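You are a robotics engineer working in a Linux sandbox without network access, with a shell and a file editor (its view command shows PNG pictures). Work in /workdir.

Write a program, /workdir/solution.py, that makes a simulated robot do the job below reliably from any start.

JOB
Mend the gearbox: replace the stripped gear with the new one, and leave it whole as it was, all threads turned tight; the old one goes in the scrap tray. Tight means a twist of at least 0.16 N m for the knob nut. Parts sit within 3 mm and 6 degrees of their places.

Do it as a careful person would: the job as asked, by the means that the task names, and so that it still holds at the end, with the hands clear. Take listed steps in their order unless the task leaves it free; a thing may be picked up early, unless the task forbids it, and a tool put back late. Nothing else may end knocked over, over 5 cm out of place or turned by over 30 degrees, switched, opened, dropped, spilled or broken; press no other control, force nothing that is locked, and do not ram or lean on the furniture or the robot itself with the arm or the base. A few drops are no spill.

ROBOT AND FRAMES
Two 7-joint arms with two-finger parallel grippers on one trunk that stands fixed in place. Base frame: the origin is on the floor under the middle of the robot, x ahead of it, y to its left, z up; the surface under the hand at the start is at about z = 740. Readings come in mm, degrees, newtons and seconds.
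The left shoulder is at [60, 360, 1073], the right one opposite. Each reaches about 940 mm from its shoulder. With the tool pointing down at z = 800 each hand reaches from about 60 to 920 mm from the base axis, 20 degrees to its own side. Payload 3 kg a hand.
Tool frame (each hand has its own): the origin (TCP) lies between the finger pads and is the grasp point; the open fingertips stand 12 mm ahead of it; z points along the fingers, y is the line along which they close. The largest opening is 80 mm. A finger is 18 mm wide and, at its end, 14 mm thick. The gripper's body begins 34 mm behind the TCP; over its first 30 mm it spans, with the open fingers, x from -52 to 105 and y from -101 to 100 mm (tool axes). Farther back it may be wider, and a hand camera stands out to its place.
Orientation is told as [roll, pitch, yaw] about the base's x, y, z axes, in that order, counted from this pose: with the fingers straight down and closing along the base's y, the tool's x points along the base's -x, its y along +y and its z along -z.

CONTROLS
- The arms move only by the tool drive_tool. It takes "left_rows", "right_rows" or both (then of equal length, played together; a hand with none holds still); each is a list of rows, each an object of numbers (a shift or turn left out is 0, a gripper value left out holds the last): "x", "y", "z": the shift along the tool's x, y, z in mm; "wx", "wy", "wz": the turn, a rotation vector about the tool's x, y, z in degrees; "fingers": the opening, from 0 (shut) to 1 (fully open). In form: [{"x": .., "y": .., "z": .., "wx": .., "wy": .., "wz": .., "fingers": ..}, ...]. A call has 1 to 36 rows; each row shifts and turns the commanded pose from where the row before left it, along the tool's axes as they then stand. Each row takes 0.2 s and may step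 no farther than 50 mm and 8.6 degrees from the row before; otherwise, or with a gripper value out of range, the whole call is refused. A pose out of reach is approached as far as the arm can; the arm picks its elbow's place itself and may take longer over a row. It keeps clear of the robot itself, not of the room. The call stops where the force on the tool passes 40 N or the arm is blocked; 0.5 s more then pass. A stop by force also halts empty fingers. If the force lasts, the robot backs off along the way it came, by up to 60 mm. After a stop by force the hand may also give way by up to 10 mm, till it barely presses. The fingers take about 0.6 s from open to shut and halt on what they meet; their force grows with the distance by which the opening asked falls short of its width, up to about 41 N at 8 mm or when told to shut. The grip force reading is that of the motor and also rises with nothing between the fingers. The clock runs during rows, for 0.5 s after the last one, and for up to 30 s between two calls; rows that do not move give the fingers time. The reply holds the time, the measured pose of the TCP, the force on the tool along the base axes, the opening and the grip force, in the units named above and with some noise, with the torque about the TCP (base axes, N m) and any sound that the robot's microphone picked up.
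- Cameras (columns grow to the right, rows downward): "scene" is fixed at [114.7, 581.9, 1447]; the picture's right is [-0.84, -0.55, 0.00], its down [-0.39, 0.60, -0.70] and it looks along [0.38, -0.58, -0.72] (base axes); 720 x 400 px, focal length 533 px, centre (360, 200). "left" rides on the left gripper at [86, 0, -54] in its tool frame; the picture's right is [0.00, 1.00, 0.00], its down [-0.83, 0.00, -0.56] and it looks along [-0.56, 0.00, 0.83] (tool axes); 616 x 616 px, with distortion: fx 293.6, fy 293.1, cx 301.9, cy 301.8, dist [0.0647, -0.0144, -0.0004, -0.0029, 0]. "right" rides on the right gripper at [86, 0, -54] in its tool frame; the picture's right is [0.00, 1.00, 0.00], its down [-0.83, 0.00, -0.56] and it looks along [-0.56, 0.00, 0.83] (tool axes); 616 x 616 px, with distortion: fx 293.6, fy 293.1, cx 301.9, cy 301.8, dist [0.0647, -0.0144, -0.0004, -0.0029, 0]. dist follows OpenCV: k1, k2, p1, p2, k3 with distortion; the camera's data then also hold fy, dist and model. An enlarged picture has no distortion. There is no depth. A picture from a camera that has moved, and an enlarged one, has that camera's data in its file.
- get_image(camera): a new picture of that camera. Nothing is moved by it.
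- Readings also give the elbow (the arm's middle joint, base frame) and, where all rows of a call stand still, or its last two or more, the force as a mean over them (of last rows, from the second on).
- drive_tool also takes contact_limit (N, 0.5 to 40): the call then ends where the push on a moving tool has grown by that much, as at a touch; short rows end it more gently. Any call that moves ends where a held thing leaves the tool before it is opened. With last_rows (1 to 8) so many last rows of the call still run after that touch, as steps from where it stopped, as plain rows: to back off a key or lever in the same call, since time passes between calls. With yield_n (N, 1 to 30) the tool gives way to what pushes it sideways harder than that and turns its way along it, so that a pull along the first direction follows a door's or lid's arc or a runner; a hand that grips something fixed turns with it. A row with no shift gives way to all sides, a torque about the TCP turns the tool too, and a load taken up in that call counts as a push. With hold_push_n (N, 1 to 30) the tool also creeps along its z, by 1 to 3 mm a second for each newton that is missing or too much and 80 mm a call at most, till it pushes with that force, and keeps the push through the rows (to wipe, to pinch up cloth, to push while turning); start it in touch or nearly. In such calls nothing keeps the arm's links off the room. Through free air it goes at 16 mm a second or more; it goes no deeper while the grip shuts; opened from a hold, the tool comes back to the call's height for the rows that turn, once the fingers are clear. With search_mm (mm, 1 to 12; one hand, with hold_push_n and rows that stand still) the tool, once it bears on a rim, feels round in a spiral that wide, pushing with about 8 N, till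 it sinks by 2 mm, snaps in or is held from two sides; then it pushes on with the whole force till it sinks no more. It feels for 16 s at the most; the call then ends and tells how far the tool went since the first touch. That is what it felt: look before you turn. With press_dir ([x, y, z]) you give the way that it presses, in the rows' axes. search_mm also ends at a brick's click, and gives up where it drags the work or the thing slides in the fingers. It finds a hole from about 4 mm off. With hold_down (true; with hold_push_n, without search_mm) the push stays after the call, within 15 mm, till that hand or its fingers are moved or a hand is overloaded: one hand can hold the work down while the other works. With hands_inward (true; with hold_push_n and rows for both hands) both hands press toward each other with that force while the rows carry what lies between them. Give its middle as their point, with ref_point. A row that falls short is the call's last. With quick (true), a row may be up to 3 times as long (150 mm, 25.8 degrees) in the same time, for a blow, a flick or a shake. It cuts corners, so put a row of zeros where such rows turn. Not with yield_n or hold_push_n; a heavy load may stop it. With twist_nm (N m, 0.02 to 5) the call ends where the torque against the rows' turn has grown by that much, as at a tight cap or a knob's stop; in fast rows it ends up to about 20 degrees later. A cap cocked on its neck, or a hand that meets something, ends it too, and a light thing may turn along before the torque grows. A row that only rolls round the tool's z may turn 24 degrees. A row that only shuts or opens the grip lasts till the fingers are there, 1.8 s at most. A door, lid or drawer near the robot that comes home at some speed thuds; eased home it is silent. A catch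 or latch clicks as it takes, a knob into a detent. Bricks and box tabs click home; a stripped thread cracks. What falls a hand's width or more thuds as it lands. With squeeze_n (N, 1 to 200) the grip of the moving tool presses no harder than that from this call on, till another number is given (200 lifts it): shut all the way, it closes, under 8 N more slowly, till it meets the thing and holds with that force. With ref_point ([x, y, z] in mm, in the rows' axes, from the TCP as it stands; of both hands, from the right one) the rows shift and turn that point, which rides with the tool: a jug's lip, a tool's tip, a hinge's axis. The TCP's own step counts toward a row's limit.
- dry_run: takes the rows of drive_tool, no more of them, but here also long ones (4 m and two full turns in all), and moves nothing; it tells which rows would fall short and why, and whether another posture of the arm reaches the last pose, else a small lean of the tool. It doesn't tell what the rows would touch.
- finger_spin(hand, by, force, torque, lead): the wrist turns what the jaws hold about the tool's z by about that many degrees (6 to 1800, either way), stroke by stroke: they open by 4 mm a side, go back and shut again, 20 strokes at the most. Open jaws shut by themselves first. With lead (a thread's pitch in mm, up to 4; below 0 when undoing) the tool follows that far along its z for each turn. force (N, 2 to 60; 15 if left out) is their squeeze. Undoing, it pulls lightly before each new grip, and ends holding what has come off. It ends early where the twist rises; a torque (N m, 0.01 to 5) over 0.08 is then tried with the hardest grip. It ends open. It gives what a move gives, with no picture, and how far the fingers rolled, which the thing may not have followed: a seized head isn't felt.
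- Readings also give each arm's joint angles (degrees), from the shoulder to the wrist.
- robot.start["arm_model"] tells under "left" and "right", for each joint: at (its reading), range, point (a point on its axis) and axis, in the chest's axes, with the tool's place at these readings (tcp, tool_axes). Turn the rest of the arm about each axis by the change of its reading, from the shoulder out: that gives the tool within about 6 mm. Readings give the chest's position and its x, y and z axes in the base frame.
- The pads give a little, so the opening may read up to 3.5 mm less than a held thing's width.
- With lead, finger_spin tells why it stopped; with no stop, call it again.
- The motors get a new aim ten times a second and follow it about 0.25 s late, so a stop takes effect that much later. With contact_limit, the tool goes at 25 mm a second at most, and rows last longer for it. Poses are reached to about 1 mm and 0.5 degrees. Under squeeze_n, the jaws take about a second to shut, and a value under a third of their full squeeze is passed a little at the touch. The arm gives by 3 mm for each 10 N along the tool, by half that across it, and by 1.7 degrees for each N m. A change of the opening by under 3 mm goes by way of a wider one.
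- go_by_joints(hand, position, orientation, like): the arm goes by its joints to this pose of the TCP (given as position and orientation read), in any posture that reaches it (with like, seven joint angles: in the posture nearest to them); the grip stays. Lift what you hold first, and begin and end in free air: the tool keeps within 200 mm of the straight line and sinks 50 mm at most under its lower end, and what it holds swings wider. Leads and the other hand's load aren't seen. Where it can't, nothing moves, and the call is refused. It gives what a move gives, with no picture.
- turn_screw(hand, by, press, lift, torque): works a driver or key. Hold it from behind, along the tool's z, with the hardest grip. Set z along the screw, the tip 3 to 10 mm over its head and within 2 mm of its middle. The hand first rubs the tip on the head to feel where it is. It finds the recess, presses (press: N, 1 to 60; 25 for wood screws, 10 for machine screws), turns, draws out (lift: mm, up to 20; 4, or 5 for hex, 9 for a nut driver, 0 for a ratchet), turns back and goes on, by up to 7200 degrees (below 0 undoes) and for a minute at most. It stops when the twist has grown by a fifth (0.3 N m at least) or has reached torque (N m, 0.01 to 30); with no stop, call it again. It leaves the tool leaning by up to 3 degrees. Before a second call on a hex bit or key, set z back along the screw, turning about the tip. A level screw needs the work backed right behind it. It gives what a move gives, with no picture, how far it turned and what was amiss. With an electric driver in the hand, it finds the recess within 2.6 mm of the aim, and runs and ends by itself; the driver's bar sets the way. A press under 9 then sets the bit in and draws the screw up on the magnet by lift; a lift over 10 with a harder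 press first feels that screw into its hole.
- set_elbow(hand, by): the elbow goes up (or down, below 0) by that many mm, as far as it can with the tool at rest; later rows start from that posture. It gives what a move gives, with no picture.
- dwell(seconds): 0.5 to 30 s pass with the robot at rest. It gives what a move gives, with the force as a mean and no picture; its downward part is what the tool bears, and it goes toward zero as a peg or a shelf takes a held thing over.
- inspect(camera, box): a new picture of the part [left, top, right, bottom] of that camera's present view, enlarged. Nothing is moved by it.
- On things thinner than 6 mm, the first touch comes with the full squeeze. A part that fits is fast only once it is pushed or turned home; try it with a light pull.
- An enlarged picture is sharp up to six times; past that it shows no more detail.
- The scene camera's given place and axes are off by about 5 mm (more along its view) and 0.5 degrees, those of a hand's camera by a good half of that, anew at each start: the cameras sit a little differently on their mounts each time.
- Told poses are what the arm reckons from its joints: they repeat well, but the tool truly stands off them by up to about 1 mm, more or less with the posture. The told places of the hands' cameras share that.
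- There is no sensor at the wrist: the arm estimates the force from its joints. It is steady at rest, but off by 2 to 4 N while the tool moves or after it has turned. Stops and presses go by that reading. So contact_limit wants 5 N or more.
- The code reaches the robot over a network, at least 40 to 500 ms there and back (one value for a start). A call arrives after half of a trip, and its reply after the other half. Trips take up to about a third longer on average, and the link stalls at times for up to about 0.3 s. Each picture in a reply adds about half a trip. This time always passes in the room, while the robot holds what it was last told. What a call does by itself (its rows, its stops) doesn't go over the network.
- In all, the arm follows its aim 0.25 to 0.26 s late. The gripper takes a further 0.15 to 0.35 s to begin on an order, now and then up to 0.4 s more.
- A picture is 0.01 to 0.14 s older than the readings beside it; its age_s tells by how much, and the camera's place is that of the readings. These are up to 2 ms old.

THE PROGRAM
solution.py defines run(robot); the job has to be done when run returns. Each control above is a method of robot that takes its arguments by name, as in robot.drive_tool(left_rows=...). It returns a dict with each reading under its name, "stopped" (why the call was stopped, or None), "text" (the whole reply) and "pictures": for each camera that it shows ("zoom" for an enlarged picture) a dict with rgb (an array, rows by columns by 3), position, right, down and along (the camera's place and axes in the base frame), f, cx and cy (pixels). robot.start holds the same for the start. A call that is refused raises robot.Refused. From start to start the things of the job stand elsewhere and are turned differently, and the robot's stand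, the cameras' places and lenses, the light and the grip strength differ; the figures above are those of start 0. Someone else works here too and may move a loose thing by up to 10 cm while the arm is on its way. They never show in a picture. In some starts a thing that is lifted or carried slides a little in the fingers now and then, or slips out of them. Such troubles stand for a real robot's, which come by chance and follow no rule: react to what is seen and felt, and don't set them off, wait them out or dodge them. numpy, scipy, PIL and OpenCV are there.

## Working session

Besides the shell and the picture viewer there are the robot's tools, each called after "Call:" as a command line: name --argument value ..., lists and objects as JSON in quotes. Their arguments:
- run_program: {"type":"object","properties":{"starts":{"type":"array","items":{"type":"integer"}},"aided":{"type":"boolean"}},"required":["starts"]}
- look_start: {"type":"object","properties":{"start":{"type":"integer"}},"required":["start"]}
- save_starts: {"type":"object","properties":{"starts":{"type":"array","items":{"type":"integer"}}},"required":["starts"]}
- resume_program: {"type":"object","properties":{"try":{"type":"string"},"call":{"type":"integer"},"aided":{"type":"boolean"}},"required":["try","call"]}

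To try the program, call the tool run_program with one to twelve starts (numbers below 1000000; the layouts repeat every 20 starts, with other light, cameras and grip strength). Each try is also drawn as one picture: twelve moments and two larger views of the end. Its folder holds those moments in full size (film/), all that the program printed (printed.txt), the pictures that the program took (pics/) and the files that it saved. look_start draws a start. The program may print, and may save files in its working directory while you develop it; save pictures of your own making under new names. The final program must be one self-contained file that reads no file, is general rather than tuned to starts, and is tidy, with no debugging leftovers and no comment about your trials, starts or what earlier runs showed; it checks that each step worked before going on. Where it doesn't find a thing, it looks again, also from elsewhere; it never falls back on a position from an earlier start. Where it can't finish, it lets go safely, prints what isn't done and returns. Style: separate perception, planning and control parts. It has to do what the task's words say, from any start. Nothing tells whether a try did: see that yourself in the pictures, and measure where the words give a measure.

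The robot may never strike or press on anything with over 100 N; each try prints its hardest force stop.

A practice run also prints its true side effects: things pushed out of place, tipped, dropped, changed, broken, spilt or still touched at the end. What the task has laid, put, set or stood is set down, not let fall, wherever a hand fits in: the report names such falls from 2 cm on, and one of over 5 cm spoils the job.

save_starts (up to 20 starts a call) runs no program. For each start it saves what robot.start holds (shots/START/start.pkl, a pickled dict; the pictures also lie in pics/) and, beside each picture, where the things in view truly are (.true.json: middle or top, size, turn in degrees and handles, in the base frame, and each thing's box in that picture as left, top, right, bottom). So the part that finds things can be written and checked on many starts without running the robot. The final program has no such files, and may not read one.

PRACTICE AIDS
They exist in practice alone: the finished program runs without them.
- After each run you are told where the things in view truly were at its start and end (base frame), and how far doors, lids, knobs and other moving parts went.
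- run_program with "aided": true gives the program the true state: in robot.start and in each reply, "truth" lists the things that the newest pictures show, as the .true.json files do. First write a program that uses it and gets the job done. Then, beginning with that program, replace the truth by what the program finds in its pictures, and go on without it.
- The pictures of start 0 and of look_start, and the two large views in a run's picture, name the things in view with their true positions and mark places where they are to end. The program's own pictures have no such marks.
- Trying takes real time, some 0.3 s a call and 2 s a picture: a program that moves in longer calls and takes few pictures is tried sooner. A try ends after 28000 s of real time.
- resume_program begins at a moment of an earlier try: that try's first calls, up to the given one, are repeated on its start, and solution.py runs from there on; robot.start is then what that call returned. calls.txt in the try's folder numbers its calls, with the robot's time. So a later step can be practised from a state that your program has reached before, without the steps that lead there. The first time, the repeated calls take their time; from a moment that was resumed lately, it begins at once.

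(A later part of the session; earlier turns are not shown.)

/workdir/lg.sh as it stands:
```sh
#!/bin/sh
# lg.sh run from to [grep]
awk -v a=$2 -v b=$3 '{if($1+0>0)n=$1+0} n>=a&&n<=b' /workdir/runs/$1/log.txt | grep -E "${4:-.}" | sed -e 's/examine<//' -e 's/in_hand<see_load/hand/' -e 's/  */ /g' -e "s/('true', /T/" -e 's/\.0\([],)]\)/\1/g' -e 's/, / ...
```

Call:
run_program --starts '[79,100,102,104,105,107,109,111,113,115]' --aided true

```text
start 79: the program ran to its end; ended at 938 s after 581 calls; force stops 0; side effects: none; picture: runs/040_start79/film.png
truly, at the start (base frame, mm): blue gear middle [513.0, 74.0, 789.0], turned -90.0 degrees; new gear middle [576.0, 226.0, 759.0], turned 60.0 degrees; orange gear middle [513.0, 14.0, 812.0], turned -90.0 degrees; gearbox cover middle [513.0, 50.0, 813.0], turned -90.0 degrees; knob nut middle [513.0, 130.0, 824.0], turned -90.0 degrees; knob nut middle [513.0, -30.0, 824.0], turned -90.0 degrees; stripped gear middle [513.0, 45.0, 799.0], turned -90.0 degrees; scrap tray top [528.0, -185.0, 754.0], turned -90.0 degrees; scrap tray middle [528.0, -185.0, 763.0], turned -90.0 degrees; gearbox base middle [513.0, 50.0, 786.0], turned -90.0 degrees; gearbox leaflet middle [757.0, 118.0, 873.0], turned -89.0 degrees; gearbox repair board middle [478.0, 50.0, 751.0], turned -90.0 degrees; controller leaflet middle [982.0, -255.0, 873.0], turned -90.0 degrees
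truly, at the end (base frame, mm): blue gear middle [513.0, 74.0, 789.0], turned -90.0 degrees; new gear middle [513.0, 45.0, 799.0], turned 117.0 degrees; orange gear middle [513.0, 14.0, 812.0], turned -90.0 degrees; gearbox cover middle [513.0, 51.0, 813.0], turned -90.0 degrees; knob nut middle [513.0, 130.0, 824.0], turned -31.0 degrees; knob nut middle [513.0, -30.0, 824.0], turned -58.0 degrees; stripped gear middle [528.0, -186.0, 763.0], turned -101.0 degrees; scrap tray top [528.0, -185.0, 754.0], turned -90.0 degrees; gearbox base middle [513.0, 50.0, 786.0], turned -90.0 degrees; gearbox repair board middle [478.0, 50.0, 751.0], turned -90.0 degrees; gearbox leaflet middle [757.0, 118.0, 873.0], turned -89.0 degrees; scrap tray middle [528.0, -185.0, 763.0], turned -90.0 degrees; black patch lead middle [598.0, -693.0, 743.0]
[166] Trying again to take off the cover: it slipped out of the fingers.
[211] Trying again to take out the orange gear: it slipped out of the fingers.
[304] Trying again to put the orange gear back: it slipped out of the fingers.
[393] Trying again to screw the first knob nut tight: it slipped out of the fingers.
[484] A knob nut is tight: it bears at least 0.38 N m.
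[569] A knob nut is tight: it bears at least 0.46 N m.
[579] The gearbox is mended, and the stripped gear lies in the scrap tray.

start 100: the program ran to its end; ended at 1111 s after 723 calls; force stops 0; side effects: none; picture: runs/040_start100/film.png
truly, at the start (base frame, mm): blue gear middle [463.0, 124.0, 789.0], turned -90.0 degrees; new gear middle [401.0, 326.0, 759.0], turned -96.0 degrees; orange gear middle [463.0, 64.0, 812.0], turned -90.0 degrees; gearbox cover middle [463.0, 100.0, 813.0], turned -90.0 degrees; knob nut middle [463.0, 180.0, 824.0], turned -90.0 degrees; knob nut middle [463.0, 20.0, 824.0], turned -90.0 degrees; stripped gear middle [463.0, 95.0, 799.0], turned -90.0 degrees; scrap tray top [478.0, -135.0, 754.0], turned -90.0 degrees; scrap tray middle [478.0, -135.0, 763.0], turned -90.0 degrees; gearbox leaflet middle [699.0, 63.0, 873.0], turned -89.0 degrees; gearbox base middle [463.0, 100.0, 786.0], turned -90.0 degrees; gearbox repair board middle [428.0, 100.0, 751.0], turned -90.0 degrees; controller leaflet middle [932.0, -205.0, 873.0], turned -90.0 degrees
truly, at the end (base frame, mm): blue gear middle [463.0, 125.0, 789.0], turned -90.0 degrees; new gear middle [463.0, 96.0, 799.0], turned -93.0 degrees; orange gear middle [463.0, 65.0, 812.0], turned -91.0 degrees; gearbox cover middle [463.0, 101.0, 813.0], turned -90.0 degrees; knob nut middle [463.0, 181.0, 824.0], turned 105.0 degrees; knob nut middle [463.0, 21.0, 824.0], turned -88.0 degrees; stripped gear middle [478.0, -134.0, 763.0], turned 55.0 degrees; scrap tray top [478.0, -135.0, 754.0], turned -90.0 degrees; gearbox base middle [463.0, 101.0, 786.0], turned -90.0 degrees; gearbox repair board middle [428.0, 100.0, 751.0],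 turned -90.0 degrees; gearbox leaflet middle [699.0, 63.0, 873.0], turned -89.0 degrees; scrap tray middle [478.0, -135.0, 763.0], turned -90.0 degrees; black patch lead middle [548.0, -643.0, 743.0]; black patch plug middle [649.0, -598.0, 746.0], turned -90.0 degrees
[140] Trying again to take off the second knob nut: it slipped out of the fingers.
[248] Trying again to lay the stripped gear in the scrap tray: it slipped out of the fingers.
[290] Trying again to fit the new gear: it slipped out of the fingers.
[339] Trying again to put the orange gear back: it slipped out of the fingers.
[438] Trying again to screw the first knob nut tight: it slipped out of the fingers.
[601] A knob nut is tight: it bears at least 0.50 N m.
[620] Trying again to screw the second knob nut tight: it slipped out of the fingers.
[711] A knob nut is tight: it bears at least 0.51 N m.
[721] The gearbox is mended, and the stripped gear lies in the scrap tray.

start 102: the program ran to its end; ended at 457 s after 302 calls; force stops 0; side effects: gear cover is still touched; picture: runs/040_start102/film.png
truly, at the start (base frame, mm): blue gear middle [463.0, 124.0, 789.0], turned -90.0 degrees; new gear middle [466.0, 307.0, 759.0], turned 30.0 degrees; orange gear middle [463.0, 64.0, 812.0], turned -90.0 degrees; gearbox cover middle [463.0, 100.0, 813.0], turned -90.0 degrees; knob nut middle [463.0, 180.0, 824.0], turned -90.0 degrees; knob nut middle [463.0, 20.0, 824.0], turned -90.0 degrees; stripped gear middle [463.0, 95.0, 799.0], turned -90.0 degrees; scrap tray top [478.0, -135.0, 754.0], turned -90.0 degrees; scrap tray middle [478.0, -135.0, 763.0], turned -90.0 degrees; gearbox base middle [463.0, 100.0, 786.0], turned -90.0 degrees; gearbox repair board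 middle [428.0, 100.0, 751.0], turned -90.0 degrees; gearbox leaflet middle [704.0, 105.0, 873.0], turned -93.0 degrees
truly, at the end (base frame, mm): blue gear middle [464.0, 123.0, 789.0], turned -90.0 degrees; new gear middle [466.0, 307.0, 759.0], turned 30.0 degrees; orange gear middle [464.0, 63.0, 812.0], turned -91.0 degrees; gearbox cover middle [334.0, 280.0, 849.0], turned 90.0 degrees; knob nut middle [403.0, 249.0, 758.0], turned -10.0 degrees; knob nut middle [373.0, -50.0, 758.0], turned -100.0 degrees; stripped gear middle [464.0, 94.0, 799.0], turned -90.0 degrees; scrap tray top [478.0, -135.0, 754.0], turned -90.0 degrees; gearbox repair board middle [428.0, 100.0, 751.0], turned -90.0 degrees; gearbox base middle [464.0, 99.0, 786.0], turned -90.0 degrees; black patch lead middle [548.0, -643.0, 743.0]; gearbox leaflet middle [704.0, 105.0, 873.0], turned -93.0 degrees; black patch plug middle [649.0, -598.0, 746.0], turned -90.0 degrees
[84] Trying again to take off the first knob nut: it slipped out of the fingers.
[266] Trying again to take off the cover: it slipped out of the fingers.
[301] Stopped: the left arm cannot get up. Not done: take off the cover; take out the orange gear; lay the stripped gear in the scrap tray; fit the new gear; put the orange gear back; put the cover back; screw the first knob nut tight; screw the second knob nut tight; check the finished work.
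[302] The hand could not be taken clear: the left arm cannot get up.

start 104: the program ran to its end; ended at 1197 s after 732 calls; force stops 0; side effects: none; picture: runs/040_start104/film.png
truly, at the start (base frame, mm): blue gear middle [463.0, 174.0, 789.0], turned -90.0 degrees; new gear middle [469.0, 359.0, 759.0], turned 168.0 degrees; orange gear middle [463.0, 114.0, 812.0], turned -90.0 degrees; gearbox cover middle [463.0, 150.0, 813.0], turned -90.0 degrees; knob nut middle [463.0, 230.0, 824.0], turned -90.0 degrees; knob nut middle [463.0, 70.0, 824.0], turned -90.0 degrees; stripped gear middle [463.0, 145.0, 799.0], turned -90.0 degrees; scrap tray top [478.0, -85.0, 754.0], turned -90.0 degrees; gearbox leaflet middle [705.0, 76.0, 873.0], turned -94.0 degrees; scrap tray middle [478.0, -85.0, 763.0], turned -90.0 degrees; controller leaflet middle [932.0, -155.0, 873.0], turned -90.0 degrees; gearbox base middle [463.0, 150.0, 786.0], turned -90.0 degrees; gearbox repair board middle [428.0, 150.0, 751.0], turned -90.0 degrees
truly, at the end (base frame, mm): blue gear middle [464.0, 174.0, 789.0], turned -90.0 degrees; new gear middle [464.0, 145.0, 799.0], turned 162.0 degrees; orange gear middle [463.0, 114.0, 812.0], turned -92.0 degrees; gearbox cover middle [463.0, 150.0, 813.0], turned -90.0 degrees; knob nut middle [464.0, 230.0, 824.0], turned 109.0 degrees; knob nut middle [463.0, 70.0, 824.0], turned 16.0 degrees; stripped gear middle [479.0, -85.0, 763.0], turned -108.0 degrees; scrap tray top [478.0, -85.0, 754.0], turned -90.0 degrees; gearbox base middle [463.0, 150.0, 786.0], turned -90.0 degrees; gearbox repair board middle [428.0, 150.0, 751.0], turned -90.0 degrees; gearbox leaflet middle [705.0, 76.0,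 873.0], turned -94.0 degrees; scrap tray middle [478.0, -85.0, 763.0], turned -90.0 degrees; black patch lead middle [549.0, -593.0, 743.0]; black patch plug middle [649.0, -548.0, 746.0], turned -90.0 degrees; black patch plug middle [649.0, -638.0, 746.0], turned -90.0 degrees; red patch lead middle [549.0, -738.0, 743.0]
[139] Trying again to take off the second knob nut: it slipped out of the fingers.
[190] Trying again to take out the orange gear: it slipped out of the fingers.
[222] Trying again to lay the stripped gear in the scrap tray: it slipped out of the fingers.
[314] Trying again to put the orange gear back: it slipped out of the fingers.
[329] Trying again to put the orange gear back: it does not sit properly in the fingers.
[383] Trying again to put the cover back: it slipped out of the fingers.
[448] Trying again to screw the first knob nut tight: it slipped out of the fingers.
[610] A knob nut is tight: it bears at least 0.37 N m.
[626] Trying again to screw the second knob nut tight: it slipped out of the fingers.
[720] A knob nut is tight: it bears at least 0.38 N m.
[730] The gearbox is mended, and the stripped gear lies in the scrap tray.

start 105: the program ran to its end; ended at 791 s after 505 calls; force stops 0; side effects: none; picture: runs/040_start105/film.png
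truly, at the start (base frame, mm): blue gear middle [463.0, 124.0, 789.0], turned -90.0 degrees; new gear middle [567.0, 205.0, 759.0], turned -145.0 degrees; orange gear middle [463.0, 64.0, 812.0], turned -90.0 degrees; gearbox cover middle [463.0, 100.0, 813.0], turned -90.0 degrees; knob nut middle [463.0, 180.0, 824.0], turned -90.0 degrees; knob nut middle [463.0, 20.0, 824.0], turned -90.0 degrees; stripped gear middle [463.0, 95.0, 799.0], turned -90.0 degrees; scrap tray top [478.0, -135.0, 754.0], turned -90.0 degrees; scrap tray middle [478.0, -135.0, 763.0], turned -90.0 degrees; gearbox base middle [463.0, 100.0, 786.0], turned -90.0 degrees; gearbox leaflet middle [717.0, 127.0, 873.0], turned -92.0 degrees; gearbox repair board middle [428.0, 100.0, 751.0], turned -90.0 degrees
truly, at the end (base frame, mm): blue gear middle [463.0, 124.0, 789.0], turned -90.0 degrees; new gear middle [463.0, 95.0, 799.0], turned 163.0 degrees; orange gear middle [463.0, 64.0, 812.0], turned -82.0 degrees; gearbox cover middle [408.0, -86.0, 774.0], turned 106.0 degrees; knob nut middle [463.0, 265.0, 758.0], turned -129.0 degrees; knob nut middle [373.0, -49.0, 758.0], turned -69.0 degrees; stripped gear middle [477.0, -135.0, 763.0], turned -100.0 degrees; scrap tray top [478.0, -135.0, 754.0], turned -90.0 degrees; scrap tray middle [478.0, -135.0, 763.0], turned -90.0 degrees; gearbox base middle [463.0, 100.0, 786.0], turned -90.0 degrees; gearbox repair board middle [428.0, 100.0, 751.0], turned -90.0 degrees; gearbox leaflet middle [717.0, 127.0, 873.0], turned -92.0 degrees; black patch lead middle [549.0, -643.0, 743.0]; black patch plug middle [649.0, -598.0, 746.0], turned -90.0 degrees
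[81] Trying again to take off the first knob nut: it slipped out of the fingers.
[152] Trying again to take off the second knob nut: it slipped out of the fingers.
[206] Trying again to take out the orange gear: it slipped out of the fingers.
[297] Trying again to fit the new gear: it slipped out of the fingers.
[405] Trying again to put the cover back: it slipped out of the fingers.
[497] Trying again to put the cover back: it slipped out of the fingers.
[500] Stopped: the left arm cannot get up. Not done: put the cover back; screw the first knob nut tight; screw the second knob nut tight; check the finished work.
[505] The hand could not be taken clear: the left arm did not reach.

start 107: the program ran to its end; ended at 735 s after 520 calls; force stops 0; side effects: none; picture: runs/040_start107/film.png
truly, at the start (base frame, mm): blue gear middle [463.0, 224.0, 789.0], turned -90.0 degrees; new gear middle [448.0, 329.0, 759.0], turned -81.0 degrees; orange gear middle [463.0, 164.0, 812.0], turned -90.0 degrees; gearbox cover middle [463.0, 200.0, 813.0], turned -90.0 degrees; knob nut middle [463.0, 280.0, 824.0], turned -90.0 degrees; knob nut middle [463.0, 120.0, 824.0], turned -90.0 degrees; stripped gear middle [463.0, 195.0, 799.0], turned -90.0 degrees; scrap tray top [478.0, -35.0, 754.0], turned -90.0 degrees; scrap tray middle [478.0, -35.0, 763.0], turned -90.0 degrees; gearbox base middle [463.0, 200.0, 786.0], turned -90.0 degrees; gearbox repair board middle [428.0, 200.0, 751.0], turned -90.0 degrees; gearbox leaflet middle [703.0, 114.0, 873.0], turned -91.0 degrees
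truly, at the end (base frame, mm): blue gear middle [464.0, 224.0, 789.0], turned -90.0 degrees; new gear middle [463.0, 195.0, 799.0], turned -88.0 degrees; orange gear middle [470.0, 354.0, 763.0], turned -13.0 degrees; gearbox cover middle [342.0, 208.0, 764.0], turned -90.0 degrees; knob nut middle [463.0, 410.0, 758.0], turned -124.0 degrees; knob nut middle [388.0, 65.0, 758.0], turned 141.0 degrees; stripped gear middle [478.0, -35.0, 763.0], turned 161.0 degrees; scrap tray top [478.0, -35.0, 754.0], turned -90.0 degrees; gearbox base middle [463.0, 200.0, 786.0], turned -90.0 degrees; gearbox repair board middle [428.0, 200.0, 751.0], turned -90.0 degrees; black patch lead middle [549.0, -543.0, 743.0]; black patch plug middle [649.0, -498.0, 746.0], turned -90.0 degrees; red patch lead middle [549.0, -688.0, 743.0]; black patch plug middle [649.0, -588.0, 746.0], turned -90.0 degrees; red patch plug middle [649.0, -643.0, 746.0], turned -90.0 degrees
[140] Trying again to take off the second knob nut: it slipped out of the fingers.
[290] Trying again to take out the orange gear: it slipped out of the fingers.
[406] Trying again to lay the stripped gear in the scrap tray: it slipped out of the fingers.
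[480] Trying again to put the orange gear back: it slipped out of the fingers.
[518] Stopped: the orange gear was not found. Not done: put the orange gear back; put the cover back; screw the first knob nut tight; screw the second knob nut tight; check the finished work.

start 109: the program ran to its end; ended at 1031 s after 703 calls; force stops 0; side effects: none; picture: runs/040_start109/film.png
truly, at the start (base frame, mm): blue gear middle [463.0, 124.0, 789.0], turned -90.0 degrees; new gear middle [445.0, 229.0, 759.0], turned 95.0 degrees; orange gear middle [463.0, 64.0, 812.0], turned -90.0 degrees; gearbox cover middle [463.0, 100.0, 813.0], turned -90.0 degrees; knob nut middle [463.0, 180.0, 824.0], turned -90.0 degrees; knob nut middle [463.0, 20.0, 824.0], turned -90.0 degrees; stripped gear middle [463.0, 95.0, 799.0], turned -90.0 degrees; scrap tray top [478.0, -135.0, 754.0], turned -90.0 degrees; scrap tray middle [478.0, -135.0, 763.0], turned -90.0 degrees; gearbox base middle [463.0, 100.0, 786.0], turned -90.0 degrees; gearbox leaflet middle [706.0, 175.0, 873.0], turned -91.0 degrees; gearbox repair board middle [428.0, 100.0, 751.0], turned -90.0 degrees
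truly, at the end (base frame, mm): blue gear middle [463.0, 125.0, 789.0], turned -92.0 degrees; new gear middle [463.0, 96.0, 799.0], turned 93.0 degrees; orange gear middle [463.0, 65.0, 812.0], turned 155.0 degrees; gearbox cover middle [463.0, 101.0, 813.0], turned -90.0 degrees; knob nut middle [464.0, 181.0, 824.0], turned -19.0 degrees; knob nut middle [463.0, 21.0, 824.0], turned 29.0 degrees; stripped gear middle [478.0, -133.0, 763.0], turned 161.0 degrees; scrap tray top [478.0, -135.0, 754.0], turned -90.0 degrees; gearbox base middle [463.0, 101.0, 786.0], turned -90.0 degrees; gearbox repair board middle [428.0, 100.0, 751.0], turned -90.0 degrees; gearbox leaflet middle [706.0, 175.0, 873.0], turned -91.0 degrees; scrap tray middle [478.0, -135.0, 763.0], turned -90.0 degrees; black patch lead middle [548.0, -643.0, 743.0]; black patch plug middle [649.0, -598.0, 746.0], turned -90.0 degrees
[137] Trying again to take off the second knob nut: it slipped out of the fingers.
[209] Trying again to lay the stripped gear in the scrap tray: it slipped out of the fingers.
[288] Trying again to put the orange gear back: it slipped out of the fingers.
[379] Trying again to put the cover back: it slipped out of the fingers.
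[466] Trying again to screw the first knob nut tight: it slipped out of the fingers.
[547] A knob nut is tight: it bears at least 0.34 N m.
[565] Trying again to screw the second knob nut tight: it slipped out of the fingers.
[691] A knob nut is tight: it bears at least 0.41 N m.
[701] The gearbox is mended, and the stripped gear lies in the scrap tray.

start 111: the program ran to its end; ended at 538 s after 391 calls; force stops 0; side effects: none; picture: runs/040_start111/film.png
truly, at the start (base frame, mm): blue gear middle [563.0, 124.0, 789.0], turned -90.0 degrees; new gear middle [615.0, 295.0, 759.0], turned -132.0 degrees; orange gear middle [563.0, 64.0, 812.0], turned -90.0 degrees; gearbox cover middle [563.0, 100.0, 813.0], turned -90.0 degrees; knob nut middle [563.0, 180.0, 824.0], turned -90.0 degrees; knob nut middle [563.0, 20.0, 824.0], turned -90.0 degrees; stripped gear middle [563.0, 95.0, 799.0], turned -90.0 degrees; scrap tray top [578.0, -135.0, 754.0], turned -90.0 degrees; scrap tray middle [578.0, -135.0, 763.0], turned -90.0 degrees; gearbox base middle [563.0, 100.0, 786.0], turned -90.0 degrees; gearbox repair board middle [528.0, 100.0, 751.0], turned -90.0 degrees; gearbox leaflet middle [805.0, 125.0, 873.0], turned -87.0 degrees
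truly, at the end (base frame, mm): blue gear middle [563.0, 125.0, 789.0], turned -90.0 degrees; new gear middle [605.0, 86.0, 763.0], turned -80.0 degrees; orange gear middle [564.0, 384.0, 762.0], turned -97.0 degrees; gearbox cover middle [438.0, 107.0, 764.0], turned -90.0 degrees; knob nut middle [534.0, 265.0, 758.0], turned -100.0 degrees; knob nut middle [473.0, -50.0, 758.0], turned -100.0 degrees; stripped gear middle [580.0, -135.0, 763.0], turned -101.0 degrees; scrap tray top [578.0, -135.0, 754.0], turned -90.0 degrees; gearbox base middle [563.0, 100.0, 786.0], turned -90.0 degrees; gearbox leaflet middle [805.0, 125.0, 873.0], turned -87.0 degrees; gearbox repair board middle [528.0, 100.0, 751.0], turned -90.0 degrees; scrap tray middle [578.0, -135.0, 763.0], turned -90.0 degrees; black patch lead middle [648.0, -643.0, 743.0]
[157] Trying again to take off the cover: it slipped out of the fingers.
[251] Trying again to fit the new gear: it slipped out of the fingers.
[389] Stopped: the new gear could not be taken. Not done: fit the new gear; put the orange gear back; put the cover back; screw the first knob nut tight; screw the second knob nut tight; check the finished work.

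start 113: the program ran to its end; ended at 1156 s after 660 calls; force stops 0; side effects: none; picture: runs/040_start113/film.png
truly, at the start (base frame, mm): blue gear middle [513.0, 124.0, 789.0], turned -90.0 degrees; new gear middle [516.0, 350.0, 759.0], turned 123.0 degrees; orange gear middle [513.0, 64.0, 812.0], turned -90.0 degrees; gearbox cover middle [513.0, 100.0, 813.0], turned -90.0 degrees; knob nut middle [513.0, 180.0, 824.0], turned -90.0 degrees; knob nut middle [513.0, 20.0, 824.0], turned -90.0 degrees; stripped gear middle [513.0, 95.0, 799.0], turned -90.0 degrees; scrap tray top [528.0, -135.0, 754.0], turned -90.0 degrees; scrap tray middle [528.0, -135.0, 763.0], turned -90.0 degrees; gearbox base middle [513.0, 100.0, 786.0], turned -90.0 degrees; gearbox repair board middle [478.0, 100.0, 751.0], turned -90.0 degrees; gearbox leaflet middle [759.0, 67.0, 873.0], turned -90.0 degrees
truly, at the end (base frame, mm): blue gear middle [514.0, 124.0, 789.0], turned -91.0 degrees; new gear middle [514.0, 95.0, 799.0], turned 113.0 degrees; orange gear middle [514.0, 64.0, 812.0], turned -90.0 degrees; gearbox cover middle [514.0, 100.0, 813.0], turned -90.0 degrees; knob nut middle [514.0, 180.0, 824.0], turned -122.0 degrees; knob nut middle [513.0, 20.0, 824.0], turned -115.0 degrees; stripped gear middle [528.0, -136.0, 763.0], turned -101.0 degrees; scrap tray top [528.0, -135.0, 754.0], turned -90.0 degrees; gearbox base middle [514.0, 100.0, 786.0], turned -90.0 degrees; gearbox repair board middle [479.0, 100.0, 751.0], turned -90.0 degrees; gearbox leaflet middle [759.0, 67.0, 873.0], turned -90.0 degrees; scrap tray middle [528.0, -135.0, 763.0], turned -90.0 degrees; black patch lead middle [598.0, -643.0, 743.0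]
[160] Trying again to take off the cover: it slipped out of the fingers.
[217] Trying again to take off the cover: it slipped out of the fingers.
[306] Trying again to take out the orange gear: it slipped out of the fingers.
[471] Trying again to screw the first knob nut tight: it slipped out of the fingers.
[573] A knob nut is tight: it bears at least 0.48 N m.
[648] A knob nut is tight: it bears at least 0.27 N m.
[658] The gearbox is mended, and the stripped gear lies in the scrap tray.

start 115: the program ran to its end; ended at 765 s after 576 calls; force stops 0; side effects: none; picture: runs/040_start115/film.png
truly, at the start (base frame, mm): blue gear middle [563.0, 174.0, 789.0], turned -90.0 degrees; new gear middle [499.0, 350.0, 759.0], turned -153.0 degrees; orange gear middle [563.0, 114.0, 812.0], turned -90.0 degrees; gearbox cover middle [563.0, 150.0, 813.0], turned -90.0 degrees; knob nut middle [563.0, 230.0, 824.0], turned -90.0 degrees; knob nut middle [563.0, 70.0, 824.0], turned -90.0 degrees; stripped gear middle [563.0, 145.0, 799.0], turned -90.0 degrees; scrap tray top [578.0, -85.0, 754.0], turned -90.0 degrees; scrap tray middle [578.0, -85.0, 763.0], turned -90.0 degrees; gearbox base middle [563.0, 150.0, 786.0], turned -90.0 degrees; gearbox repair board middle [528.0, 150.0, 751.0], turned -90.0 degrees; gearbox leaflet middle [813.0, 136.0, 873.0], turned -90.0 degrees
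truly, at the end (base frame, mm): blue gear middle [563.0, 174.0, 789.0], turned -90.0 degrees; new gear middle [563.0, 145.0, 799.0], turned -165.0 degrees; orange gear middle [563.0, 114.0, 812.0], turned -91.0 degrees; gearbox cover middle [563.0, 151.0, 813.0], turned -90.0 degrees; knob nut middle [564.0, 230.0, 824.0], turned -15.0 degrees; knob nut middle [563.0, 70.0, 824.0], turned 72.0 degrees; stripped gear middle [579.0, -86.0, 763.0], turned -101.0 degrees; scrap tray top [578.0, -85.0, 754.0], turned -90.0 degrees; gearbox base middle [563.0, 150.0, 786.0], turned -90.0 degrees; gearbox repair board middle [528.0, 150.0, 751.0], turned -90.0 degrees; gearbox leaflet middle [813.0, 136.0, 873.0], turned -90.0 degrees; scrap tray middle [578.0, -85.0, 763.0], turned -90.0 degrees; black patch lead middle [649.0, -593.0, 743.0]
[86] Trying again to take off the first knob nut: it slipped out of the fingers.
[156] Trying again to take off the second knob nut: it slipped out of the fingers.
[208] Trying again to take out the orange gear: it slipped out of the fingers.
[276] Trying again to fit the new gear: it slipped out of the fingers.
[454] A knob nut is tight: it bears at least 0.39 N m.
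[474] Trying again to screw the second knob nut tight: it slipped out of the fingers.
[563] A knob nut is tight: it bears at least 0.44 N m.
[574] The gearbox is mended, and the stripped gear lies in the scrap tray.
```

```bash
cd /workdir; J='s/zzz//' W=230 ./lg.sh 040_start102 280 302 | sed -e 's/ Tz [-0-9.]*//' -e 's/ g [0-9.]*//'; echo; J='s/zzz//' W=230 ./lg.sh 040_start105 486 505 | sed -e 's/ Tz [-0-9.]*//' -e 's/ g [0-9.]*//'
```

```text
280 _set_fingers<close<_close_on [392.6,121.5,766.2] [0,16.3,-176] F [-1.1,1.2,7.8] w 17.3 J 39,22,-11,145,-96,5,-52 
281 feel_to<_lift<take [392.5,121.5,790.5] [0,16.2,-176.1] F [0.5,-0.9,-0.7] w 17.3 J 38,17,-10,149,-84,6,-64 
282 FIT hand<_lift COVER [393.23,96.86,772.68] y-86.5 t0.1 s0.91 T[393,97,777],-87,180)
283 go<travel<empty_hand [393,121.6,865] [0,16.2,-176.1] F [0.2,-0.4,-1.3] w 17.3 J 33,1,-2,158,-50,12,-97 
284 go<travel<empty_hand [328.8,256,865.1] [0,16.3,0] F [3.1,-0.6,-1] w 17.3 J 23,-11,-4,166,7,41,14 
285 go<travel<empty_hand [327.6,256.3,796.2] [0.1,15.8,0.5] F [1.1,-0.7,-2.7] w 17.3 J 25,4,-4,165,14,26,8 
286 feel_to<empty_hand<take [327.8,256.2,767.7] [-0.1,15.9,0.5] F [-0.7,1.1,1] w 17.3 J 27,12,-4,164,20,21,3 
287 _set_fingers<open<_let_go [327.8,256.2,767.8] [-0.1,15.9,0.5] F [-1,0.6,0.9] w 35.2 J 27,12,-4,164,20,21,3 
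288 go<rise<_let_go [327.6,256.1,799.1] [-0.1,15.9,0.5] F [-0.2,0.7,2.6] w 35.2 J 28,4,-7,165,14,27,8 
289 go<travel<_search_round [328.2,256.5,958.9] [-0.1,15.8,0.5] F [-1,0.1,1.7] w 35.2 J 24,-28,-6,163,3,61,18 
290 go<travel<_search_round [447.2,341.6,958.5] [-0.3,-0.1,-90] F [-1.7,-1.3,1.5] w 79.7 J 33,-20,-32,156,-15,43,-76 
292 FIT spot<_search_round COVER [329.34,280.35,748.36] y89.9 t0.0 s0.94 T[329,281,752],90,180)
293 go<travel<_hover_over [328.6,281.2,958] [-0.2,-0.1,-89.9] F [-0.7,-1.6,0.6] w 52.6 J 31,-42,-19,173,-17,49,-62 
294 go<travel<_hover_over [330.1,280,795.6] [0.2,0.1,-90.2] F [-1.7,1.6,2.3] w 52.6 J -60,-43,104,166,90,41,-131 
295 FIT see<_hover_over COVER [329.67,280.85,748.48] y89.9 t0.3 s0.95 T[329,281,752],90,180)
296 feel_to<_close_on<take [329.5,281.2,763] [0.2,0.1,-90.1] F [-1.5,-1.2,-1.1] w 52.6 J -69,-47,115,164,99,42,-136 
297 FIT see<_close_on COVER [329.74,280.95,748.42] y89.9 t0.3 s0.93 T[329,281,752],90,180)
298 _set_fingers<close<_close_on [329.4,281.1,763] [0.2,0.1,-90.2] F [-1.3,-1.1,-1.7] w 34.6 J -69,-47,115,164,99,42,-136 
299 feel_to<_lift<take [329.7,281.3,789.2] [0.2,0.1,-90.2] F [0.8,0.2,-0.4] w 34.6 J -62,-43,107,166,92,41,-132 
300 FIT hand<_lift COVER [330.58,280.65,774.64] y89.9 t0.2 s0.93 T[330,281,779],90,180)
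301 unwind<travel<park [330.9,280.7,857.4] [7.1,-2.1,-90.1] F [1.7,0.7,0.4] w 34.6 J -40,-60,86,174,90,56,-126 
PRINT Stopped: the left arm cannot get up. Not done: take off the cover; take out the orange gear; lay the stripped gear in the scrap tray; fit the new gear; put the orange gear back; put the cover back; screw the first knob nut t
302 unwind<travel<empty_hand [332.3,280.2,859.3] [7.4,-2.5,-90.2] F [1.4,0.2,-0.1] w 34.6 J -40,-61,86,174,90,57,-126 
PRINT The hand could not be taken clear: the left arm cannot get up.

486 _align<fit<persist [489,21.5,868.6] [8.1,-13.4,-56] F [-0.6,-2,-0.1] w 34.6 J 56,34,-22,101,-165,-32,-208 
487 FIT hand<_align COVER [492.68,20.2,854.35] y124.0 t16.0 s0.88 T[492,20,858],124,16)
488 _align<fit<persist [473.5,-5.3,869.3] [2.6,-15.5,-56] F [-0.1,1.8,-0.6] w 34.6 J 49,34,-13,100,-163,-32,-209 
489 _align<fit<persist [461.7,-20.8,868.3] [4.8,-14.7,-59.3] F [0.5,-0.3,-0.9] w 34.6 J 54,34,-15,99,-165,-32,-208 
490 _align<fit<persist [452.3,-34.9,865.4] [8.4,-13.8,-63.3] F [0.7,-2.4,0.4] w 34.6 J 62,36,-21,98,-165,-32,-208 
491 _align<fit<persist [449.9,-37.9,864.3] [9,-13.4,-64.3] F [-1.9,0.2,-0.8] w 34.6 J 63,36,-22,98,-165,-33,-208 
492 FIT hand<_align COVER [453.68,-39.38,850.19] y115.6 t16.7 s0.88 T[453,-39,854],116,16)
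493 _align<fit<persist [429.3,-60.3,864.6] [3.8,-15.8,-63.8] F [1,0.5,-1.7] w 34.6 J 58,35,-14,99,-163,-32,-209 
494 _align<fit<persist [414.6,-74.1,863.9] [5.1,-14.9,-66.9] F [1.7,0.9,0.2] w 34.6 J 61,36,-15,98,-165,-33,-208 
495 _align<fit<persist [401.6,-88.2,861.2] [8.2,-13.8,-70.8] F [-1.6,-0.4,0.5] w 34.6 J 68,37,-20,97,-165,-33,-208 
496 _align<fit<persist [400.5,-89.6,860.9] [8.9,-13.9,-71.4] F [1.3,-1.5,-1.1] w 34.6 J 70,37,-21,97,-165,-32,-208 
497 feel_to<_push_home<fit [401,-89.5,818.8] [8.9,-13.9,-71.4] F [-1.9,0.1,1.5] w 0.0 J 68,41,-19,96,-164,-28,-208 STOP row 19 : the held thing left the tool; the commanded pose is now the measured one 
PRINT Trying again to put the cover back: it slipped out of the fingers.
498 _set_fingers<open<_let_go [401,-89.5,818.8] [8.9,-13.9,-71.4] F [-0.9,0.4,1] w 18.1 J 68,41,-19,97,-164,-28,-208 
499 go<rise<_let_go [400.8,-89.8,851.9] [8.9,-13.9,-71.4] F [-1.4,0.4,0.3] w 18.1 J 69,38,-20,97,-165,-32,-208 
500 unwind<travel<_search_round [399.4,-91.3,902.1] [9.7,-17.7,-71.5] F [-0.7,0.7,1] w 18.1 J 72,31,-23,100,-165,-31,-208 
PRINT Stopped: the left arm cannot get up. Not done: put the cover back; screw the first knob nut tight; screw the second knob nut tight; check the finished work.
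501 _set_fingers<open<withdraw [399.5,-91.4,902.2] [9.7,-17.8,-71.5] F [-0.9,1.1,1] w 30.0 J 72,31,-23,100,-165,-31,-208 
502 go<withdraw [398.7,-90.6,923.3] [9.8,-18.7,-71.1] F [-1.4,-0.4,0.5] w 30.0 J 74,29,-25,101,-164,-32,-208 
503 go<withdraw [398.3,-88.9,931.8] [10.2,-19,-71.4] F [0.6,1.8,-0.8] w 30.0 J 75,28,-26,101,-165,-33,-208 
504 go<withdraw [398.1,-88.5,936.6] [10.1,-19.6,-71.4] F [0.6,-1.8,0.4] w 30.0 J 75,27,-26,102,-165,-32,-208 
505 go<withdraw [397.3,-87.9,941.7] [10.1,-19.7,-71.4] F [-1.2,1.4,0.5] w 30.0 J 75,27,-27,102,-165,-33,-208 
PRINT The hand could not be taken clear: the left arm did not reach.
```

```bash
cd /workdir && J='s/zzz//' W=200 ./lg.sh 040_start105 405 478 | sed -e 's/ Tz [-0-9.]*//' -e 's/ g [0-9.]*//' -e 's/ F \[[^]]*\]//' -e 's/go<travel<//' | grep -v 'FIT spot' | head -70
```

```text
405 _bring_over_seat [462.9,99.5,853.8] [-0.5,0.4,-89.7] w 0.0 J 59,13,-24,141,11,28,-65 {'heard': 'thud'}
PRINT Trying again to put the cover back: it slipped out of the fingers.
406 _set_fingers<open<_let_go [462.9,99.5,853.9] [-0.5,0.4,-89.7] w 18.1 J 59,13,-24,141,11,28,-65 
407 go<rise<_let_go [463,99.2,886] [-0.5,0.4,-89.7] w 18.1 J 60,8,-26,141,6,33,-61 
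408 _search_round [462.9,100,958.8] [-0.5,0.4,-89.7] w 18.1 J 59,-2,-27,139,-2,44,-56 
409 _search_round [462.5,194.5,958.4] [0.1,-0.1,-89.9] w 79.8 J 57,-11,-36,148,-10,42,-60 
412 _hover_over [406.5,128.7,959.1] [-0.1,15.9,-179.8] w 31.5 J 65,-19,-33,158,-39,30,-115 
413 _hover_over [406.3,128.8,796.4] [-0.1,15.9,-179.8] w 31.5 J 67,20,-39,153,-55,-5,-93 
414 FIT see<_hover_over COVER [401.17,104.89,747.72] y-94.1 t2.1 s0.19 T[393,139,752],-90,0)
415 _search_round [405,129,958.9] [0,16.1,-179.8] w 31.5 J 64,-19,-32,158,-39,30,-115 
416 _search_round [405.1,197.6,958.8] [-0.1,-0.1,-90.1] w 79.8 J 53,-21,-29,157,-15,43,-54 
419 _hover_over [394.5,165.2,958.6] [-0.2,16.1,-179.9] w 31.5 J 60,-25,-33,163,-43,31,-116 
420 _hover_over [394,164,797.4] [0.3,15.9,-179.5] w 31.5 J 79,26,-57,153,-79,-15,-71 
421 FIT see<_hover_over COVER [393.3,139.06,748.8] y-89.8 t0.3 s0.88 T[393,139,752],-90,0)
422 feel_to<_close_on<take [394.8,165.2,765.5] [-0.1,16.1,179.9] w 31.7 J 82,38,-56,154,-63,-24,-81 STOP row 7 : the force on the tool changed by as much as was asked;
423 go<_close_on<take [393.9,164.2,797.2] [-0.4,16.4,-179.8] w 31.5 J 80,25,-57,155,-72,-13,-78 
424 _hover_over [394.3,164.1,802] [-0.3,16.4,-179.8] w 31.5 J 78,22,-55,155,-73,-11,-78 
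425 _hover_over [394.2,163.9,801.5] [0.2,-16.3,0] w 31.5 J 58,18,-9,157,65,-11,-16 
426 _hover_over [393.7,164.6,797] [0.3,-16.3,-0.1] w 31.5 J 52,18,-4,157,62,-13,-14 
427 FIT see<_hover_over COVER [393.37,139.04,748.59] y-89.8 t0.2 s0.90 T[393,139,752],-90,0)
428 feel_to<_close_on<take [394,164.8,765.2] [-0.2,-16,0.5] w 31.5 J 34,25,12,156,53,-21,-8 
429 FIT see<_close_on COVER [393.91,138.65,748.76] y-89.5 t0.2 s0.82 T[393,139,752],-90,0)
430 settle<_close_on<take [395.3,164,765.7] [0.1,-15.5,-0.1] w 31.5 J 35,25,11,156,54,-19,-10 
431 _set_fingers<close<_close_on [394.8,163.6,766.2] [0,-15.6,0.3] w 17.1 J 35,25,11,156,55,-19,-10 
432 feel_to<_lift<take [395.6,163.4,791] [0.1,-15.6,0.4] w 17.1 J 49,20,0,156,65,-13,-17 
433 FIT hand<_lift COVER [395.09,138.93,773.38] y-89.2 t0.2 s0.91 T[394,139,777],-89,0)
434 empty_hand [395.2,163.8,812.6] [0.3,-15.6,0.2] w 17.1 J 78,17,-29,158,64,-5,-13 
435 empty_hand [357.6,257.6,812.6] [-0.2,-15.9,179.8] w 16.9 J 52,4,-33,161,14,32,-174 
436 empty_hand [357.5,257.4,796.6] [0.3,-16.1,179.2] w 16.9 J 57,9,-35,160,23,30,-181 
437 feel_to<empty_hand<take [357.3,256.8,767.5] [-0.2,-15.8,179.7] w 16.9 J 53,16,-29,158,33,26,-188 
438 _set_fingers<open<_let_go [357.5,256.8,766.4] [-0.2,-15.8,179.8] w 35.0 J 53,17,-28,158,33,26,-188 
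439 go<rise<_let_go [357.8,256.5,798.8] [-0.2,-15.8,179.7] w 35.0 J 56,8,-35,160,21,30,-179 
440 _search_round [357.3,257.7,958.6] [0,-15.8,179.7] w 35.0 J 49,-27,-34,158,-11,61,-154 
441 _search_round [450.9,351.2,958.8] [0.1,0,-90] w 80.0 J 24,-18,-24,155,-11,42,-80 
444 _hover_over [356.1,281.8,958.9] [-0.2,0.1,-89.4] w 52.8 J 27,-35,-15,169,-12,46,-66 
445 _hover_over [356.9,280.8,795.3] [0,-0.3,-89.1] w 52.8 J 33,6,-13,170,20,4,-89 
446 FIT see<_hover_over COVER [356.97,282.15,748.59] y90.7 t0.3 s0.94 T[357,282,752],91,0)
447 feel_to<_close_on<take [357,281.7,763] [0.2,0.2,-89.1] w 52.8 J 18,15,4,168,25,-3,-93 
448 FIT see<_close_on COVER [357.03,282.1,748.7] y90.7 t0.1 s0.93 T[357,282,752],91,0)
449 _set_fingers<close<_close_on [356.9,281.9,762.9] [0.2,0.2,-89.1] w 34.6 J 18,15,4,168,25,-3,-93 
450 feel_to<_lift<take [356.7,281.7,789] [0.2,0.2,-89.1] w 34.6 J 30,8,-9,170,21,3,-89 
451 FIT hand<_lift COVER [356.93,282.07,774.19] y90.8 t0.7 s0.92 T[357,281,778],91,0)
452 measure_seat [357,282.6,860.6] [0.2,0.2,-89.1] w 34.6 J 37,-14,-28,172,-20,21,-61 
453 measure_seat [422.5,150.3,860.5] [-0.3,0,-90] w 34.6 J 52,3,-21,153,3,24,-62 
455 measure_seat [503.8,150.1,861.9] [0.2,0.1,-90.1] w 34.6 J 47,13,-20,139,9,29,-71 
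456 PIN [462.96 181.06 809.83] off [-0.27 0.36 -0.06] [0.75,0.87]
457 measure_seat [422.7,-8.7,861.8] [0,-0.2,-90.4] w 34.6 J 58,15,-12,134,6,31,-50 
459 measure_seat [503.1,-8.9,861.6] [0,-0.2,-89.9] w 34.6 J 54,23,-14,122,10,36,-57 
460 PIN [463.36 20.87 809.67] off [ 0.14 0.17 -0.22] [0.71,0.86]
461 _bring_over_seat [462.9,101.2,862.8] [-0.5,-0.1,90.8] w 34.6 J -34,24,63,140,-40,35,-208 
462 _bring_over_seat [462.9,100.9,848.9] [-0.2,0.3,89.9] w 34.6 J -34,28,62,139,-46,36,-206 
463 FIT hand<_align COVER [463.42,101.95,834.43] y-90.2 t0.3 s0.89 T[463,101,839],-90,0)
464 _align<fit<persist [477.2,111.1,855] [-2.1,-0.8,70.3] w 34.6 J -53,87,88,134,-92,86,-208 
465 _align<fit<persist [499.4,128.5,865.4] [-5.2,-2,72.2] w 34.6 J -55,82,88,134,-92,82,-209 
466 _align<fit<persist [513.5,138.6,874.3] [-8.6,-3.6,72.8] w 34.6 J -57,85,89,135,-96,85,-209 
467 _align<fit<persist [516.6,141.5,876.4] [-9.2,-4.3,72.6] w 34.6 J -56,61,83,135,-84,64,-209 
468 _align<fit<persist [514,139.9,876.4] [-9.8,-5,71.7] w 34.6 J -57,76,87,135,-93,78,-209 
469 _align<fit<persist [514,139.9,876.5] [-9.8,-5,71.7] w 34.6 J -57,76,87,135,-93,78,-209 
470 FIT hand<_align COVER [517.13,141.17,862.19] y-108.3 t10.9 s0.89 T[516,141,866],-108,11)
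471 _align<fit<persist [516.9,141.7,878.5] [-12,-5.4,71.2] w 34.6 J -56,61,84,136,-88,64,-209 
472 _align<fit<persist [519,142.1,880.9] [-13.4,-6.2,70.6] w 34.6 J -56,56,82,137,-87,59,-209 
473 _align<fit<persist [527.5,145.7,889.8] [-17.5,-8.2,68.8] w 34.6 J -56,47,80,138,-87,51,-209 
474 _align<fit<persist [528.3,147.9,891.2] [-18.4,-8.9,68.1] w 34.6 J -56,44,80,138,-87,48,-209 
475 _align<fit<persist [535.1,149.7,901.3] [-22,-11.9,65.7] w 34.6 J -57,41,80,139,-91,45,-208 
476 FIT hand<_align COVER [541.37,150.74,888.12] y-114.2 t25.0 s0.89 T[540,150,892],-114,25)
477 _align<fit<persist [530.6,140.2,894.9] [-26.6,-15.1,47.2] w 34.6 J 38,13,-23,138,-90,-4,-209 
478 _align<fit<persist [531.8,121.6,884.8] [-11,-16.7,-23.1] w 34.6 J 22,28,-5,108,-151,-31,-210 
```

```bash
cd /workdir && W=200 ./lg.sh 040_start107 478 520 'FIT|ANY|PATCH|PRINT|STOP'; echo;  W=190 ./lg.sh 040_start111 250 312 | sed -e 's/ Tz [-0-9.]*//' -e 's/ g [0-9.]*//' | grep -v 'go<travel<_search' | sed 's/go<travel<//'
```

```text
478 FIT hand<_lift ORANGE_GEAR [462.99,499.65,776.06] y-1.8 t0.4 s0.82 T[462,500,788],-109,0)
PRINT Trying again to put the orange gear back: it slipped out of the fingers.
486 FIT spot<_search_round ORANGE_GEAR [463.57,357.51,747.95] y-2.5 t0.0 s0.05 T[470,354,763],-13,137)
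487 FIT spot<_search_round ORANGE_GEAR [255.87,341.97,749.35] y-2.4 t0.0 s0.03 T[470,354,763],-13,137)
491 PATCHES [] cpu1.2
494 FIT spot<_search_round ORANGE_GEAR [255.84,27.31,749.98] y-2.9 t0.0 s0.02 T[470,354,763],-13,137)
498 PATCHES [] cpu1.3
501 FIT spot<_search_round ORANGE_GEAR [464.89,355.31,750.01] y-2.4 t0.0 s0.06 T[470,354,763],-13,137)
502 FIT spot<_search_round ORANGE_GEAR [256.44,346.58,748.32] y2.4 t0.0 s0.03 T[470,354,763],-13,137)
506 PATCHES [] cpu1.3
509 FIT spot<_search_round ORANGE_GEAR [467.62,349.9,750.96] y-1.1 t0.0 s0.05 T[470,354,763],-13,137)
510 FIT spot<_search_round ORANGE_GEAR [244.99,536.22,749.34] y-4.0 t0.0 s0.05 T[470,354,763],-13,137)
511 FIT spot<_search_round ORANGE_GEAR [473.12,316.95,749.29] y2.5 t0.0 s0.09 T[470,354,763],-13,137)
514 FIT spot<_search_round ORANGE_GEAR [457.37,354.54,748.69] y-3.8 t0.0 s0.05 T[470,354,763],-13,137)
517 FIT spot<_search_round ORANGE_GEAR [468.07,351.18,750.99] y-2.4 t0.0 s0.09 T[470,354,763],-13,137)
518 FIT spot<_search_round ORANGE_GEAR [241.02,455.08,751.51] y0.7 t0.0 s0.03 T[470,354,763],-13,137)
518 PATCHES [] cpu1.3
PRINT Stopped: the orange gear was not found. Not done: put the orange gear back; put the cover back; screw the first knob nut tight; screw the second knob nut tight; check the finished work.

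250 _bring_over_seat [563.7,96.5,860.7] [0.3,0.1,-79.2] F [0.4,1.3,-2.5] w 11.9 
DROP
251 _bring_over_seat [564.1,96.6,845.5] [0.3,0.1,-78.8] F [-0.2,2.7,-2] w 0.0 
PRINT Trying again to fit the new gear: it slipped out of the fingers.
252 _set_fingers<open<_let_go [564.1,96.7,845.5] [0.3,0.1,-78.8] F [0.5,2.3,-1.7] w 18.0 
253 go<rise<_let_go [564.1,96.4,877.7] [0.5,0,-78.8] F [0.6,1.1,-1.8] w 18.0 
257 FIT spot<_search_round NEW_GEAR [404.85,-250.5,750.66] y44.5 t0.0 s0.07 T[605,86,763],-80,135)
258 FIT spot<_search_round NEW_GEAR [295.5,63.02,749.74] y34.1 t0.0 s0.01 T[605,86,763],-80,135)
259 FIT spot<_search_round NEW_GEAR [618.48,72.88,747.81] y-59.2 t0.0 s0.06 T[605,86,763],-80,135)
260 FIT spot<_search_round NEW_GEAR [715.12,302.39,749] y-46.4 t0.0 s0.05 T[605,86,763],-80,135)
263 FIT spot<_search_round NEW_GEAR [609.38,77.83,751.49] y64.1 t0.0 s0.06 T[605,86,763],-80,135)
264 FIT spot<_search_round NEW_GEAR [352.88,-24.85,749.08] y-3.0 t0.0 s0.04 T[605,86,763],-80,135)
265 FIT spot<_search_round NEW_GEAR [371.36,-450.37,745.71] y-23.9 t0.0 s0.03 T[605,86,763],-80,135)
266 FIT spot<_search_round NEW_GEAR [512.18,-247.11,751.42] y81.7 t0.0 s0.04 T[605,86,763],-80,135)
269 FIT spot<_search_round NEW_GEAR [257.13,-453.13,745.18] y-57.4 t0.0 s0.05 T[605,86,763],-80,135)
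270 FIT spot<_search_round NEW_GEAR [316.99,50.22,748.82] y-2.7 t0.0 s0.02 T[605,86,763],-80,135)
271 FIT spot<_search_round NEW_GEAR [623.27,80.37,748.08] y-73.5 t0.0 s0.04 T[605,86,763],-80,135)
272 FIT spot<_search_round NEW_GEAR [391.46,-423.43,742.69] y-52.9 t0.0 s0.04 T[605,86,763],-80,135)
272 PATCHES [[612,83,762],[342,-3,741],[854,-39,720],[533,192,741]] cpu2.8
279 ANY NEW_GEAR [611.96,86.61,770.03] y-54.9 t135.6 s0.79 cpu8.5 [([605,86,763],-80,135)]
280 _hover_over [609.5,85.5,909.8] [5.5,-4.2,4.3] F [-0.5,0.3,-4.5] w 62.3 
281 _hover_over [607.8,86.5,801] [5.3,-3.6,4.3] F [0.7,1.3,-3.2] w 62.3 
282 FIT see<_hover_over NEW_GEAR [610.39,86.75,770.42] y-52.1 t135.5 s0.62 T[605,86,763],-80,135)
283 _close_on [607.9,86.9,800.9] [0.3,0.1,-0.1] F [0.7,0.9,-5.2] w 62.3 
284 feel_to<_close_on<take [608,86.7,766.9] [0.3,0.1,-0.1] F [0.1,-0.3,0.4] w 62.3 
285 FIT see<_close_on NEW_GEAR [611.07,86.81,769.63] y-27.3 t135.6 s0.16 T[605,86,763],-80,135)
286 go<_close_on<take [607.8,87.1,799.8] [0.3,0.1,-0.5] F [0.6,0.2,1.1] w 62.3 
287 _hover_over [607.6,87,799.7] [0.6,-0.3,-0.6] F [-0.6,1.1,-0.3] w 62.3 
288 FIT see<_hover_over NEW_GEAR [610.18,86.89,770.81] y-60.7 t135.8 s0.60 T[605,86,763],-80,135)
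289 feel_to<_close_on<take [607.4,86.3,768.7] [0.4,0,-0.1] F [-0.7,-0.2,0.4] w 62.3 
290 FIT see<_close_on NEW_GEAR [610.7,85.74,769.46] y-20.4 t135.3 s0.14 T[605,86,763],-80,135)
291 go<_close_on<take [607.5,86.9,799.4] [0.4,0,-0.1] F [-1.2,1,0.1] w 62.3 
292 _hover_over [607.3,87.1,800.4] [0.4,0,-0.6] F [1.4,-0.2,0.1] w 62.3 
293 FIT see<_hover_over NEW_GEAR [610.43,86.99,771.1] y32.9 t136.4 s0.71 T[605,86,763],-80,135)
294 feel_to<_close_on<take [607.6,87,768.2] [0.4,0,-0.6] F [-1.4,0.6,3.3] w 62.3 
295 FIT see<_close_on NEW_GEAR [611.59,86.83,769.95] y61.4 t136.5 s0.15 T[605,86,763],-80,135)
296 go<_close_on<take [608.3,87.4,799.9] [0,0,0] F [-0.9,-1.7,1.7] w 62.3 
297 _hover_over [607.7,86.9,799.8] [0.4,0.3,-0.5] F [-0.5,-0.8,1.2] w 62.3 
298 FIT see<_hover_over NEW_GEAR [610.9,86.86,770.57] y27.3 t136.2 s0.75 T[605,86,763],-80,135)
299 _close_on [607.6,87.2,801.7] [5.2,-4,4.7] F [0,-1.2,0.9] w 62.3 
300 feel_to<_close_on<take [607.8,86.6,769.4] [5.7,-3.7,4.7] F [-0.8,1,1.4] w 62.3 
301 FIT see<_close_on NEW_GEAR [611.37,86.35,769.35] y60.8 t135.7 s0.23 T[605,86,763],-80,135)
302 go<_close_on<take [608.3,87.1,802] [5.3,-3.9,4.2] F [-1.5,0.7,0.6] w 62.3 
303 _hover_over [608.2,86.2,801.9] [5,-3.5,4.7] F [-1.3,-0.6,1.3] w 62.3 
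304 FIT see<_hover_over NEW_GEAR [610.2,86.82,770.81] y85.7 t135.6 s0.62 T[605,86,763],-80,135)
305 _close_on [607.4,86.8,801.3] [0.6,0,-0.2] F [-1,0.5,1.7] w 62.3 
306 feel_to<_close_on<take [607.2,87.3,767.6] [0.6,0,-0.2] F [0.1,1.2,0] w 62.3 
307 FIT see<_close_on NEW_GEAR [610.36,84.88,769.38] y113.4 t134.6 s0.13 T[605,86,763],-80,135)
308 go<_close_on<take [607.3,86.5,800.3] [0.1,0.1,-0.7] F [0.7,-0.8,-1.1] w 62.3 
309 _hover_over [607.1,86.6,800] [0.5,-0.3,-0.7] F [-1.3,0.4,0.1] w 62.3 
310 FIT see<_hover_over NEW_GEAR [610.37,86.44,770.46] y98.5 t135.9 s0.58 T[605,86,763],-80,135)
311 feel_to<_close_on<take [607.5,87.3,767.7] [0.2,0.1,-0.2] F [1.1,-0.9,-1] w 62.3 
312 FIT see<_close_on NEW_GEAR [610.79,85.17,769.82] y147.4 t135.5 s0.14 T[605,86,763],-80,135)
```

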